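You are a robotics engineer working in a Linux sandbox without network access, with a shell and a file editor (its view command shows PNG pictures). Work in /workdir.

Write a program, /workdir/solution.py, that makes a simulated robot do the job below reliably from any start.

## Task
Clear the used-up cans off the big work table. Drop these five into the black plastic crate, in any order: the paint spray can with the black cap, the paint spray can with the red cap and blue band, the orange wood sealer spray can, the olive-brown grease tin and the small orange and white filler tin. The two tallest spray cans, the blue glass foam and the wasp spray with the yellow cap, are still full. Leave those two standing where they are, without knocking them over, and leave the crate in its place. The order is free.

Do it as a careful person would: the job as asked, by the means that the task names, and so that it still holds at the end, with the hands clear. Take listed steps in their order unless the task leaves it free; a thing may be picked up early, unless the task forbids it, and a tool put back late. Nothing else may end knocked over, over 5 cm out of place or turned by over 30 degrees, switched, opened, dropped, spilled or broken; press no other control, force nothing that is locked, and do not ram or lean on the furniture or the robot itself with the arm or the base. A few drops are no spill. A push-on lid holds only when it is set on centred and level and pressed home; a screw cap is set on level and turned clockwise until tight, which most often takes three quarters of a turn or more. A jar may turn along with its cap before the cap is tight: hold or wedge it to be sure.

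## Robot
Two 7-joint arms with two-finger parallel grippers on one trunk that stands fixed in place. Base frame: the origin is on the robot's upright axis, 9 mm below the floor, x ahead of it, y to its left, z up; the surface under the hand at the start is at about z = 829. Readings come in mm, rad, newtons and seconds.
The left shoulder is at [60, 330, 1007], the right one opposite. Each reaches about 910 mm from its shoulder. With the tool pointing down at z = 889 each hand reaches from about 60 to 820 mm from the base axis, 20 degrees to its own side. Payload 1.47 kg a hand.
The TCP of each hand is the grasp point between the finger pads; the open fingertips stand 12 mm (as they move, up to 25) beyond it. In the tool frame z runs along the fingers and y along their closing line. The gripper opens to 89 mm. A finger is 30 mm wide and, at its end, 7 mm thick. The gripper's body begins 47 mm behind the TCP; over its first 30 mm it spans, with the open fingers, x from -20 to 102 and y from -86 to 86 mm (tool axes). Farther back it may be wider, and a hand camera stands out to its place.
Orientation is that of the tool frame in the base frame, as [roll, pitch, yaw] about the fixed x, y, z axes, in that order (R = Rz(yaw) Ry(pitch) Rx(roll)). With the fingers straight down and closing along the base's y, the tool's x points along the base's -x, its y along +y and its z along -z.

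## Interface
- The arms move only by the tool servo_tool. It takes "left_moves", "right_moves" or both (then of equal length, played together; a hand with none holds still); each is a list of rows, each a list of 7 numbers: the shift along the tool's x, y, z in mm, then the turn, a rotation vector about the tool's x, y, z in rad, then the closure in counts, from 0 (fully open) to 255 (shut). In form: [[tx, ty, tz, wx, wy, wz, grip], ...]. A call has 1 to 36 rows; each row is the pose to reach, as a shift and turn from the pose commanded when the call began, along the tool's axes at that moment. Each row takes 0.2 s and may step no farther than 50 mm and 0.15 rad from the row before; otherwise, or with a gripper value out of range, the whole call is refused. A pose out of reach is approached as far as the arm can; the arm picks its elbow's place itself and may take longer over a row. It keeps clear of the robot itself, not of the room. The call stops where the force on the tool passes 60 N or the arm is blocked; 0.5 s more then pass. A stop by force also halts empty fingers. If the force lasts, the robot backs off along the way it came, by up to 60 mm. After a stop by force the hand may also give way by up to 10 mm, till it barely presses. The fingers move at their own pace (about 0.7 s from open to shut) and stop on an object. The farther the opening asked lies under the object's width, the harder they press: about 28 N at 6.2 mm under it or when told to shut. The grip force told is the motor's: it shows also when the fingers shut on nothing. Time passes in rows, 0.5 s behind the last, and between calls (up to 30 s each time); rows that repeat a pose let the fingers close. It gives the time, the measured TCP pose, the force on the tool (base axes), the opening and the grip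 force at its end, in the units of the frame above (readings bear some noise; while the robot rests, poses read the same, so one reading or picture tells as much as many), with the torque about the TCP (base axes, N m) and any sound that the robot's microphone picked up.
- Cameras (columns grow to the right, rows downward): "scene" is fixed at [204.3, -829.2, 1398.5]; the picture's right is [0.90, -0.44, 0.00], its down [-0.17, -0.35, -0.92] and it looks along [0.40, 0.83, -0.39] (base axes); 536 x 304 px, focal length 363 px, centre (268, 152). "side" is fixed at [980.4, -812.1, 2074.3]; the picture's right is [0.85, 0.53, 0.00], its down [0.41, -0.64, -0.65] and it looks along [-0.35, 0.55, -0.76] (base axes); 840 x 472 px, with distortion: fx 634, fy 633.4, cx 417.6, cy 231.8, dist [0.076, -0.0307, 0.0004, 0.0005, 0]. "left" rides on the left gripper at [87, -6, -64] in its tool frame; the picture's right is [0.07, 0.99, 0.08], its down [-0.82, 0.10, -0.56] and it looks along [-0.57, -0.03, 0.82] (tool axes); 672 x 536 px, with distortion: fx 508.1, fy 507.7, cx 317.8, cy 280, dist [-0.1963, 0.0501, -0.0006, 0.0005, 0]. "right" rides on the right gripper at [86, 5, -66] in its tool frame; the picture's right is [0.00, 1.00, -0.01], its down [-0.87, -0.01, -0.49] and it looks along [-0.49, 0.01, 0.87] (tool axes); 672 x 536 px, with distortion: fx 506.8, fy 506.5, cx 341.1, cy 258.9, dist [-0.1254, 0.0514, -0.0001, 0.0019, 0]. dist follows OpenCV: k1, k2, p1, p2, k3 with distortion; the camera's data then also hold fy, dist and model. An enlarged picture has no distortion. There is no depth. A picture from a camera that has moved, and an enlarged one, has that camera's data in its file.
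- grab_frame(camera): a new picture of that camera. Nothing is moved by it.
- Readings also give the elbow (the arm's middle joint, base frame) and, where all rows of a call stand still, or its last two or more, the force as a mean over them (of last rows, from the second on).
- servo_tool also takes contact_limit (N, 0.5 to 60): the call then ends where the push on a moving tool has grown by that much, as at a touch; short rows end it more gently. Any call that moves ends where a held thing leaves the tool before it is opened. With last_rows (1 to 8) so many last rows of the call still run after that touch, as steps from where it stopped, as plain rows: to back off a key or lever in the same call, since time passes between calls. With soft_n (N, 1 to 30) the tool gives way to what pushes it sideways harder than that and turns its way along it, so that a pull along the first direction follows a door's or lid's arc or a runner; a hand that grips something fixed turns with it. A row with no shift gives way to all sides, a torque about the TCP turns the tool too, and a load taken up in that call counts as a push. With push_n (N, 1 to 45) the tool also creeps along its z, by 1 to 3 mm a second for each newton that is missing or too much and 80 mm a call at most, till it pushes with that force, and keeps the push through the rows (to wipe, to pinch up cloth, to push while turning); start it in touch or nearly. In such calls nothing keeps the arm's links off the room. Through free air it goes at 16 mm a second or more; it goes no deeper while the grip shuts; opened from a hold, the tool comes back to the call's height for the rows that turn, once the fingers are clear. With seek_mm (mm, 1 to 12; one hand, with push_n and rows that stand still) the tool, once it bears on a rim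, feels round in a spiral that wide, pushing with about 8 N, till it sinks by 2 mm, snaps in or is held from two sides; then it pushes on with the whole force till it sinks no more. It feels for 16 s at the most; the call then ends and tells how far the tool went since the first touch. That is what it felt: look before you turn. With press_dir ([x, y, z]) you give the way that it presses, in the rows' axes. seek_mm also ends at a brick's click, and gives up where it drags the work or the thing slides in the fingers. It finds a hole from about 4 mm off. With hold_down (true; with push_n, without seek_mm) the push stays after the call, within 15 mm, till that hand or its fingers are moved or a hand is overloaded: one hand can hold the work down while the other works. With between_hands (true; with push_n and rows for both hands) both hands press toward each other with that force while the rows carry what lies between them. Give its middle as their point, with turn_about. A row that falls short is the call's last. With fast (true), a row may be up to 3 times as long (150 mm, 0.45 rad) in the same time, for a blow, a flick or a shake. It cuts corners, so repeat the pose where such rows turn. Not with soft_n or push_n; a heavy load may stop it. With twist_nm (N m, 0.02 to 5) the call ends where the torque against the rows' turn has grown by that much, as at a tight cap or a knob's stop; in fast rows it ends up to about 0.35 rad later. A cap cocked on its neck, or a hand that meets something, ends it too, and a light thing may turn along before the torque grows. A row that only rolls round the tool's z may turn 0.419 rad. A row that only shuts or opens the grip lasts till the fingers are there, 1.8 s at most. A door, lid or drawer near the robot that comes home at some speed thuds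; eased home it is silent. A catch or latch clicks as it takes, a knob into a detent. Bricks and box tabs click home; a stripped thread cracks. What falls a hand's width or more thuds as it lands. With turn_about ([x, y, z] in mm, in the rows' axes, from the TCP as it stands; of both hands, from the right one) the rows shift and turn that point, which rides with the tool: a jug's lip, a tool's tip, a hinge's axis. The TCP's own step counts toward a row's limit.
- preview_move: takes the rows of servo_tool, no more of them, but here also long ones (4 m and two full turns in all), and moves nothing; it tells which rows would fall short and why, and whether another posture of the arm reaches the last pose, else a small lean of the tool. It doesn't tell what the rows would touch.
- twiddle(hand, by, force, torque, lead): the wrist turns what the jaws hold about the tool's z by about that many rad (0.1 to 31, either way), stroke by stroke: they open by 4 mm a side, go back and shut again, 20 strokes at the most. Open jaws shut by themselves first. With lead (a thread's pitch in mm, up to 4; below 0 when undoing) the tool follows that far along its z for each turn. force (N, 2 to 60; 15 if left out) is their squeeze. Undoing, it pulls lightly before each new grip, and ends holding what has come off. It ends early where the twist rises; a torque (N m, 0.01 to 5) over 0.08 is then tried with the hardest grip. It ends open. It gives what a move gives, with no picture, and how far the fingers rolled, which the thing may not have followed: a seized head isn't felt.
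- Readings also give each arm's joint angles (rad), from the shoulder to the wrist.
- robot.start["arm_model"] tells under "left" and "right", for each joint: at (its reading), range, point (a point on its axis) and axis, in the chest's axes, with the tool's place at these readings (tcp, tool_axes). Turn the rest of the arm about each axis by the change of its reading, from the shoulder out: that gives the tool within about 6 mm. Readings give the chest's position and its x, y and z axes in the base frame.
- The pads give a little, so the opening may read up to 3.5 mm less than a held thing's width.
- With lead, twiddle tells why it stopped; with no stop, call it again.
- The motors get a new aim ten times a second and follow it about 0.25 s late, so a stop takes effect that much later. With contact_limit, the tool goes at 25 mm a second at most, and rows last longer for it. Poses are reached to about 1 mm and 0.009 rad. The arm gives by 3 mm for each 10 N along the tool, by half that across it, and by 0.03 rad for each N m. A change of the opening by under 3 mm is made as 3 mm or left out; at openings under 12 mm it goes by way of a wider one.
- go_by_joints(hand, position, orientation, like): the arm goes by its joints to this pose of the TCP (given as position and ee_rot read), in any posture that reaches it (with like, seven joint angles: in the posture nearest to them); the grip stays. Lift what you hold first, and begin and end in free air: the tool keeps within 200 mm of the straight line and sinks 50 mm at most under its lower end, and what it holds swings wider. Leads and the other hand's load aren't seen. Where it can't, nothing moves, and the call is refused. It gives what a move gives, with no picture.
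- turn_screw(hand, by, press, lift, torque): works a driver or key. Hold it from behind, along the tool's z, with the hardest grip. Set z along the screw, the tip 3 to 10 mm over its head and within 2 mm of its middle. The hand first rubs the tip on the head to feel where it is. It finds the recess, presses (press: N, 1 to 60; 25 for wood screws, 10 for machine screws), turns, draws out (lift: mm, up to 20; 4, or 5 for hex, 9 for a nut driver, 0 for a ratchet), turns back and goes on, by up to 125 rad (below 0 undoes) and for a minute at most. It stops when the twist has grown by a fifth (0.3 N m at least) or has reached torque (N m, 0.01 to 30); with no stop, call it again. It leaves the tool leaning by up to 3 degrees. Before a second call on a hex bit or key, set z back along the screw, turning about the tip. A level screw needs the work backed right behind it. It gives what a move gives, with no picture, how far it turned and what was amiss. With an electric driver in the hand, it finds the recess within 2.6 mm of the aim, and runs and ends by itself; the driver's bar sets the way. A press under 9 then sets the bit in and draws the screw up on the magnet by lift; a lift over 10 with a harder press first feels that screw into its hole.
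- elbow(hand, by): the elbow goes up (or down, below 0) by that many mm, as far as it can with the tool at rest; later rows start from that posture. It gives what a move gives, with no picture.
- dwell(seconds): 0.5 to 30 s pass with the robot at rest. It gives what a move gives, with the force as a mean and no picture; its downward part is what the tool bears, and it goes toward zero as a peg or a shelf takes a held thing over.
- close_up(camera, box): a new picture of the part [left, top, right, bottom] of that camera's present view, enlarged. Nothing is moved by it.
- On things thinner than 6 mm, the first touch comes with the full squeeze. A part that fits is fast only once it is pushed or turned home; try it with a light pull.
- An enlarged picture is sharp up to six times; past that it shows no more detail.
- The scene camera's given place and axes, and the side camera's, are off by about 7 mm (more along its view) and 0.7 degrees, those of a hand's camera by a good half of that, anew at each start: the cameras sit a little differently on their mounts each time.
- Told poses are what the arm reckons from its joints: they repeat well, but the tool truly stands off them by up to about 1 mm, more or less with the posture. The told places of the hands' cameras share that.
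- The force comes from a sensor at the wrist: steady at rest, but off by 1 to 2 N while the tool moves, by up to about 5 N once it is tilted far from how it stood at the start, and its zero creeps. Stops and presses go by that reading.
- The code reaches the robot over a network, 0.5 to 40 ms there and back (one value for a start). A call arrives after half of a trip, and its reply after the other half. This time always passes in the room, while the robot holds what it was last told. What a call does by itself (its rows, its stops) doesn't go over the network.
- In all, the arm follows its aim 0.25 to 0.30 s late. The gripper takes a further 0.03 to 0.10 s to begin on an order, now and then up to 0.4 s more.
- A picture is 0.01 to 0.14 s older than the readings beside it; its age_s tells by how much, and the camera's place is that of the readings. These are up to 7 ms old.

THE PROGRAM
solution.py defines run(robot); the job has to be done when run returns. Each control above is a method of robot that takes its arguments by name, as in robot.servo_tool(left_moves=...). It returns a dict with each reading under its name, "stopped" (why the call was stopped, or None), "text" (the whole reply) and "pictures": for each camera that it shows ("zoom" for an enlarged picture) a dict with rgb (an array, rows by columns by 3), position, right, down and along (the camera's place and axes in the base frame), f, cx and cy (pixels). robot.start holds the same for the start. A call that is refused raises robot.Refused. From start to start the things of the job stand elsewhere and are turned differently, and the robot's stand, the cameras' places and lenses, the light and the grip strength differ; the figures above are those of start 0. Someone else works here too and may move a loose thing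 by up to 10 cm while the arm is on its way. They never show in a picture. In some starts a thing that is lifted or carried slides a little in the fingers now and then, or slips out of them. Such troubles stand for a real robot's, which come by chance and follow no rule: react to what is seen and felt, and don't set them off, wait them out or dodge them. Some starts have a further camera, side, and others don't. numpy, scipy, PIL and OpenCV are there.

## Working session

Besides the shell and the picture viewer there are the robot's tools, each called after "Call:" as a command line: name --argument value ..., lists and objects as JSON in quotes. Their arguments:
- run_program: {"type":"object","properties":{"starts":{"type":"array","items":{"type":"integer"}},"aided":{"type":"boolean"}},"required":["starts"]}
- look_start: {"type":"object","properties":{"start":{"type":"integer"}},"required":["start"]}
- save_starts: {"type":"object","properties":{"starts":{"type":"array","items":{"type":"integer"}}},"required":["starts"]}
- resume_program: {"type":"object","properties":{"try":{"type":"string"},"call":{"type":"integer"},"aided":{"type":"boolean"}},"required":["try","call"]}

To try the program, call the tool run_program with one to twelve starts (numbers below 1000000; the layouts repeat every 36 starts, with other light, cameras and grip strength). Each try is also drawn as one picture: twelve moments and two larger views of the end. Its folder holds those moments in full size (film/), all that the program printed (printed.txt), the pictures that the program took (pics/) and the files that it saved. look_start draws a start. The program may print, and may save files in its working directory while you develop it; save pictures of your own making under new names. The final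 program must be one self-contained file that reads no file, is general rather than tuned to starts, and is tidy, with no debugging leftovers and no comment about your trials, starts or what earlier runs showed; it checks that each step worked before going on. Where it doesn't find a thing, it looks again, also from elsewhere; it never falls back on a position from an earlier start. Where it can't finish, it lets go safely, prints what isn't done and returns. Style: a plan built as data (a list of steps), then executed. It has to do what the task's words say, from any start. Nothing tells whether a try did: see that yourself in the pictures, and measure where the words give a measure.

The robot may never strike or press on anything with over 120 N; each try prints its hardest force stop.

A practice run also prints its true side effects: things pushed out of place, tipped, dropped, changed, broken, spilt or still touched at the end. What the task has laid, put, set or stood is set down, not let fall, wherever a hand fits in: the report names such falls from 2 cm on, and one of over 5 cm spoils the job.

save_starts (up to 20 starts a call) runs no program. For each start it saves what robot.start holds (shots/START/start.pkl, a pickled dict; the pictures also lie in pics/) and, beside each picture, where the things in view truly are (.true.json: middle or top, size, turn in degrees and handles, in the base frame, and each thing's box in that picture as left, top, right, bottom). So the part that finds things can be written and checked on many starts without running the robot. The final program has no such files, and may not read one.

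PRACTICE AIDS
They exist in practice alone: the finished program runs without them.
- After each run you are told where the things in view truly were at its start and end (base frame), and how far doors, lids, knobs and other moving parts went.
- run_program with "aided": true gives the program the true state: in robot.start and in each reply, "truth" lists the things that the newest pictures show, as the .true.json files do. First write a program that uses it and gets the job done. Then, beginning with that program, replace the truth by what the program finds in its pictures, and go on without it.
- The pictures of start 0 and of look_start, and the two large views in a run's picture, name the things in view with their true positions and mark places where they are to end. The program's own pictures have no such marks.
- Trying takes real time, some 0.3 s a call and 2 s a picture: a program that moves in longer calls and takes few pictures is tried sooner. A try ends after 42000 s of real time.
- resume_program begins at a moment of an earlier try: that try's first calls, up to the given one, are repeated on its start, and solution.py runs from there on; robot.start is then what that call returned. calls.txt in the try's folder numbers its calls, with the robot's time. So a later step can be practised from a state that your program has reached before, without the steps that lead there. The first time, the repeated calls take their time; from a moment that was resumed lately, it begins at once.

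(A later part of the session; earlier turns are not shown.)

View /workdir/dev/v.png

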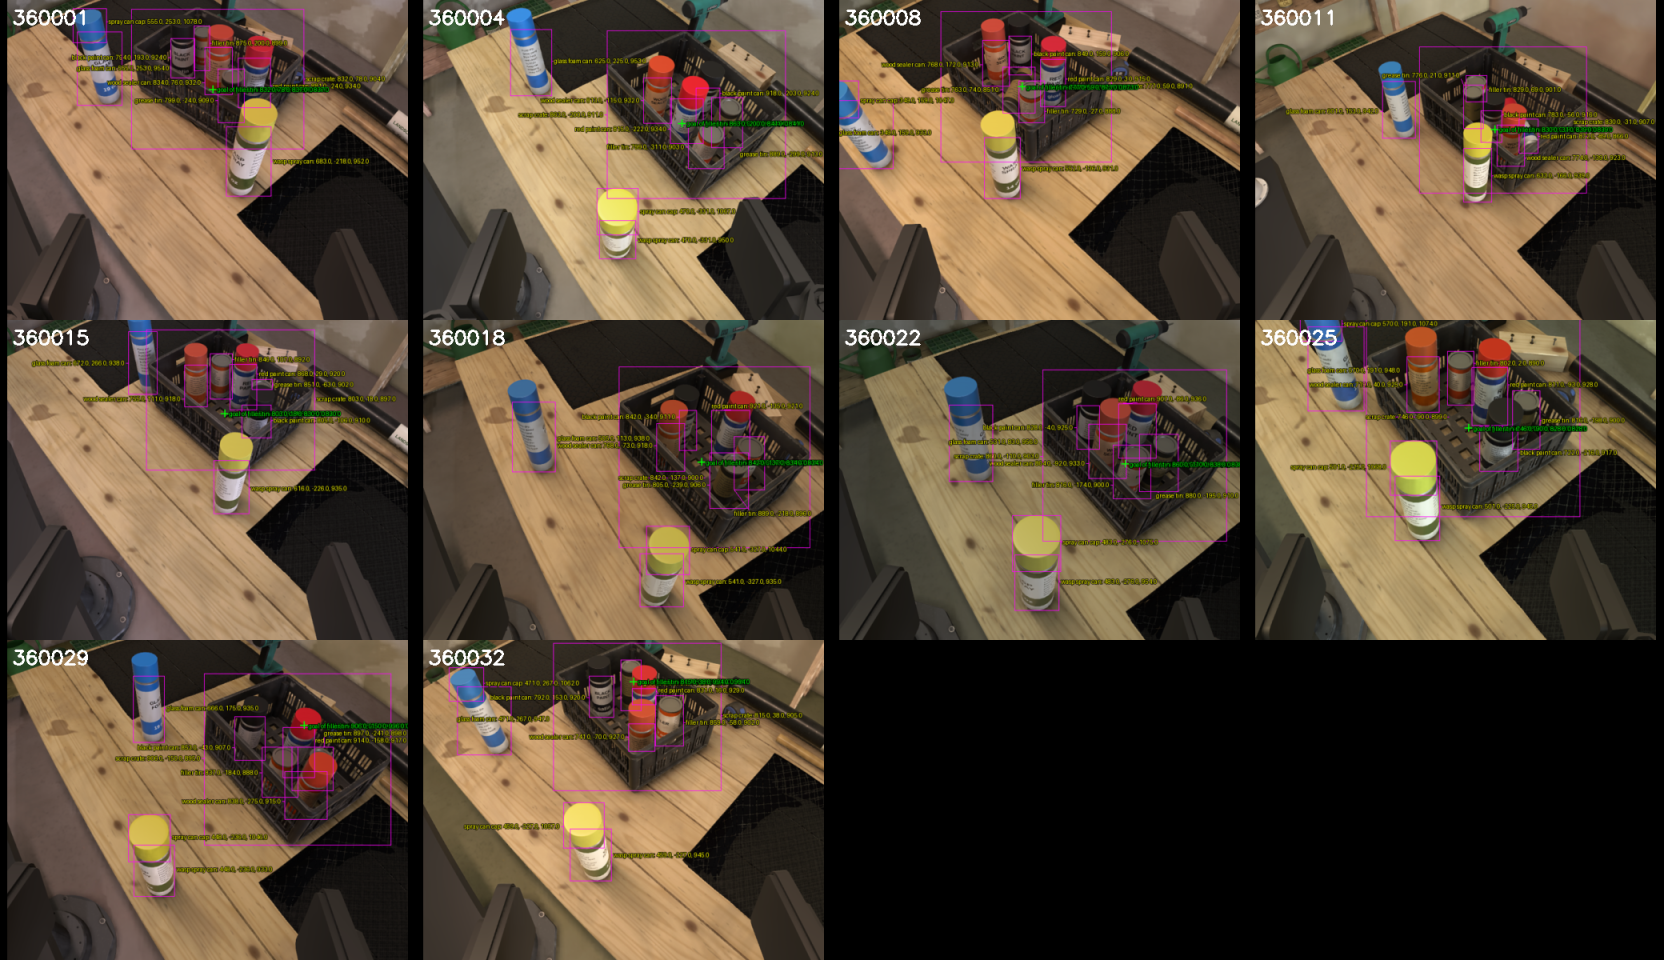

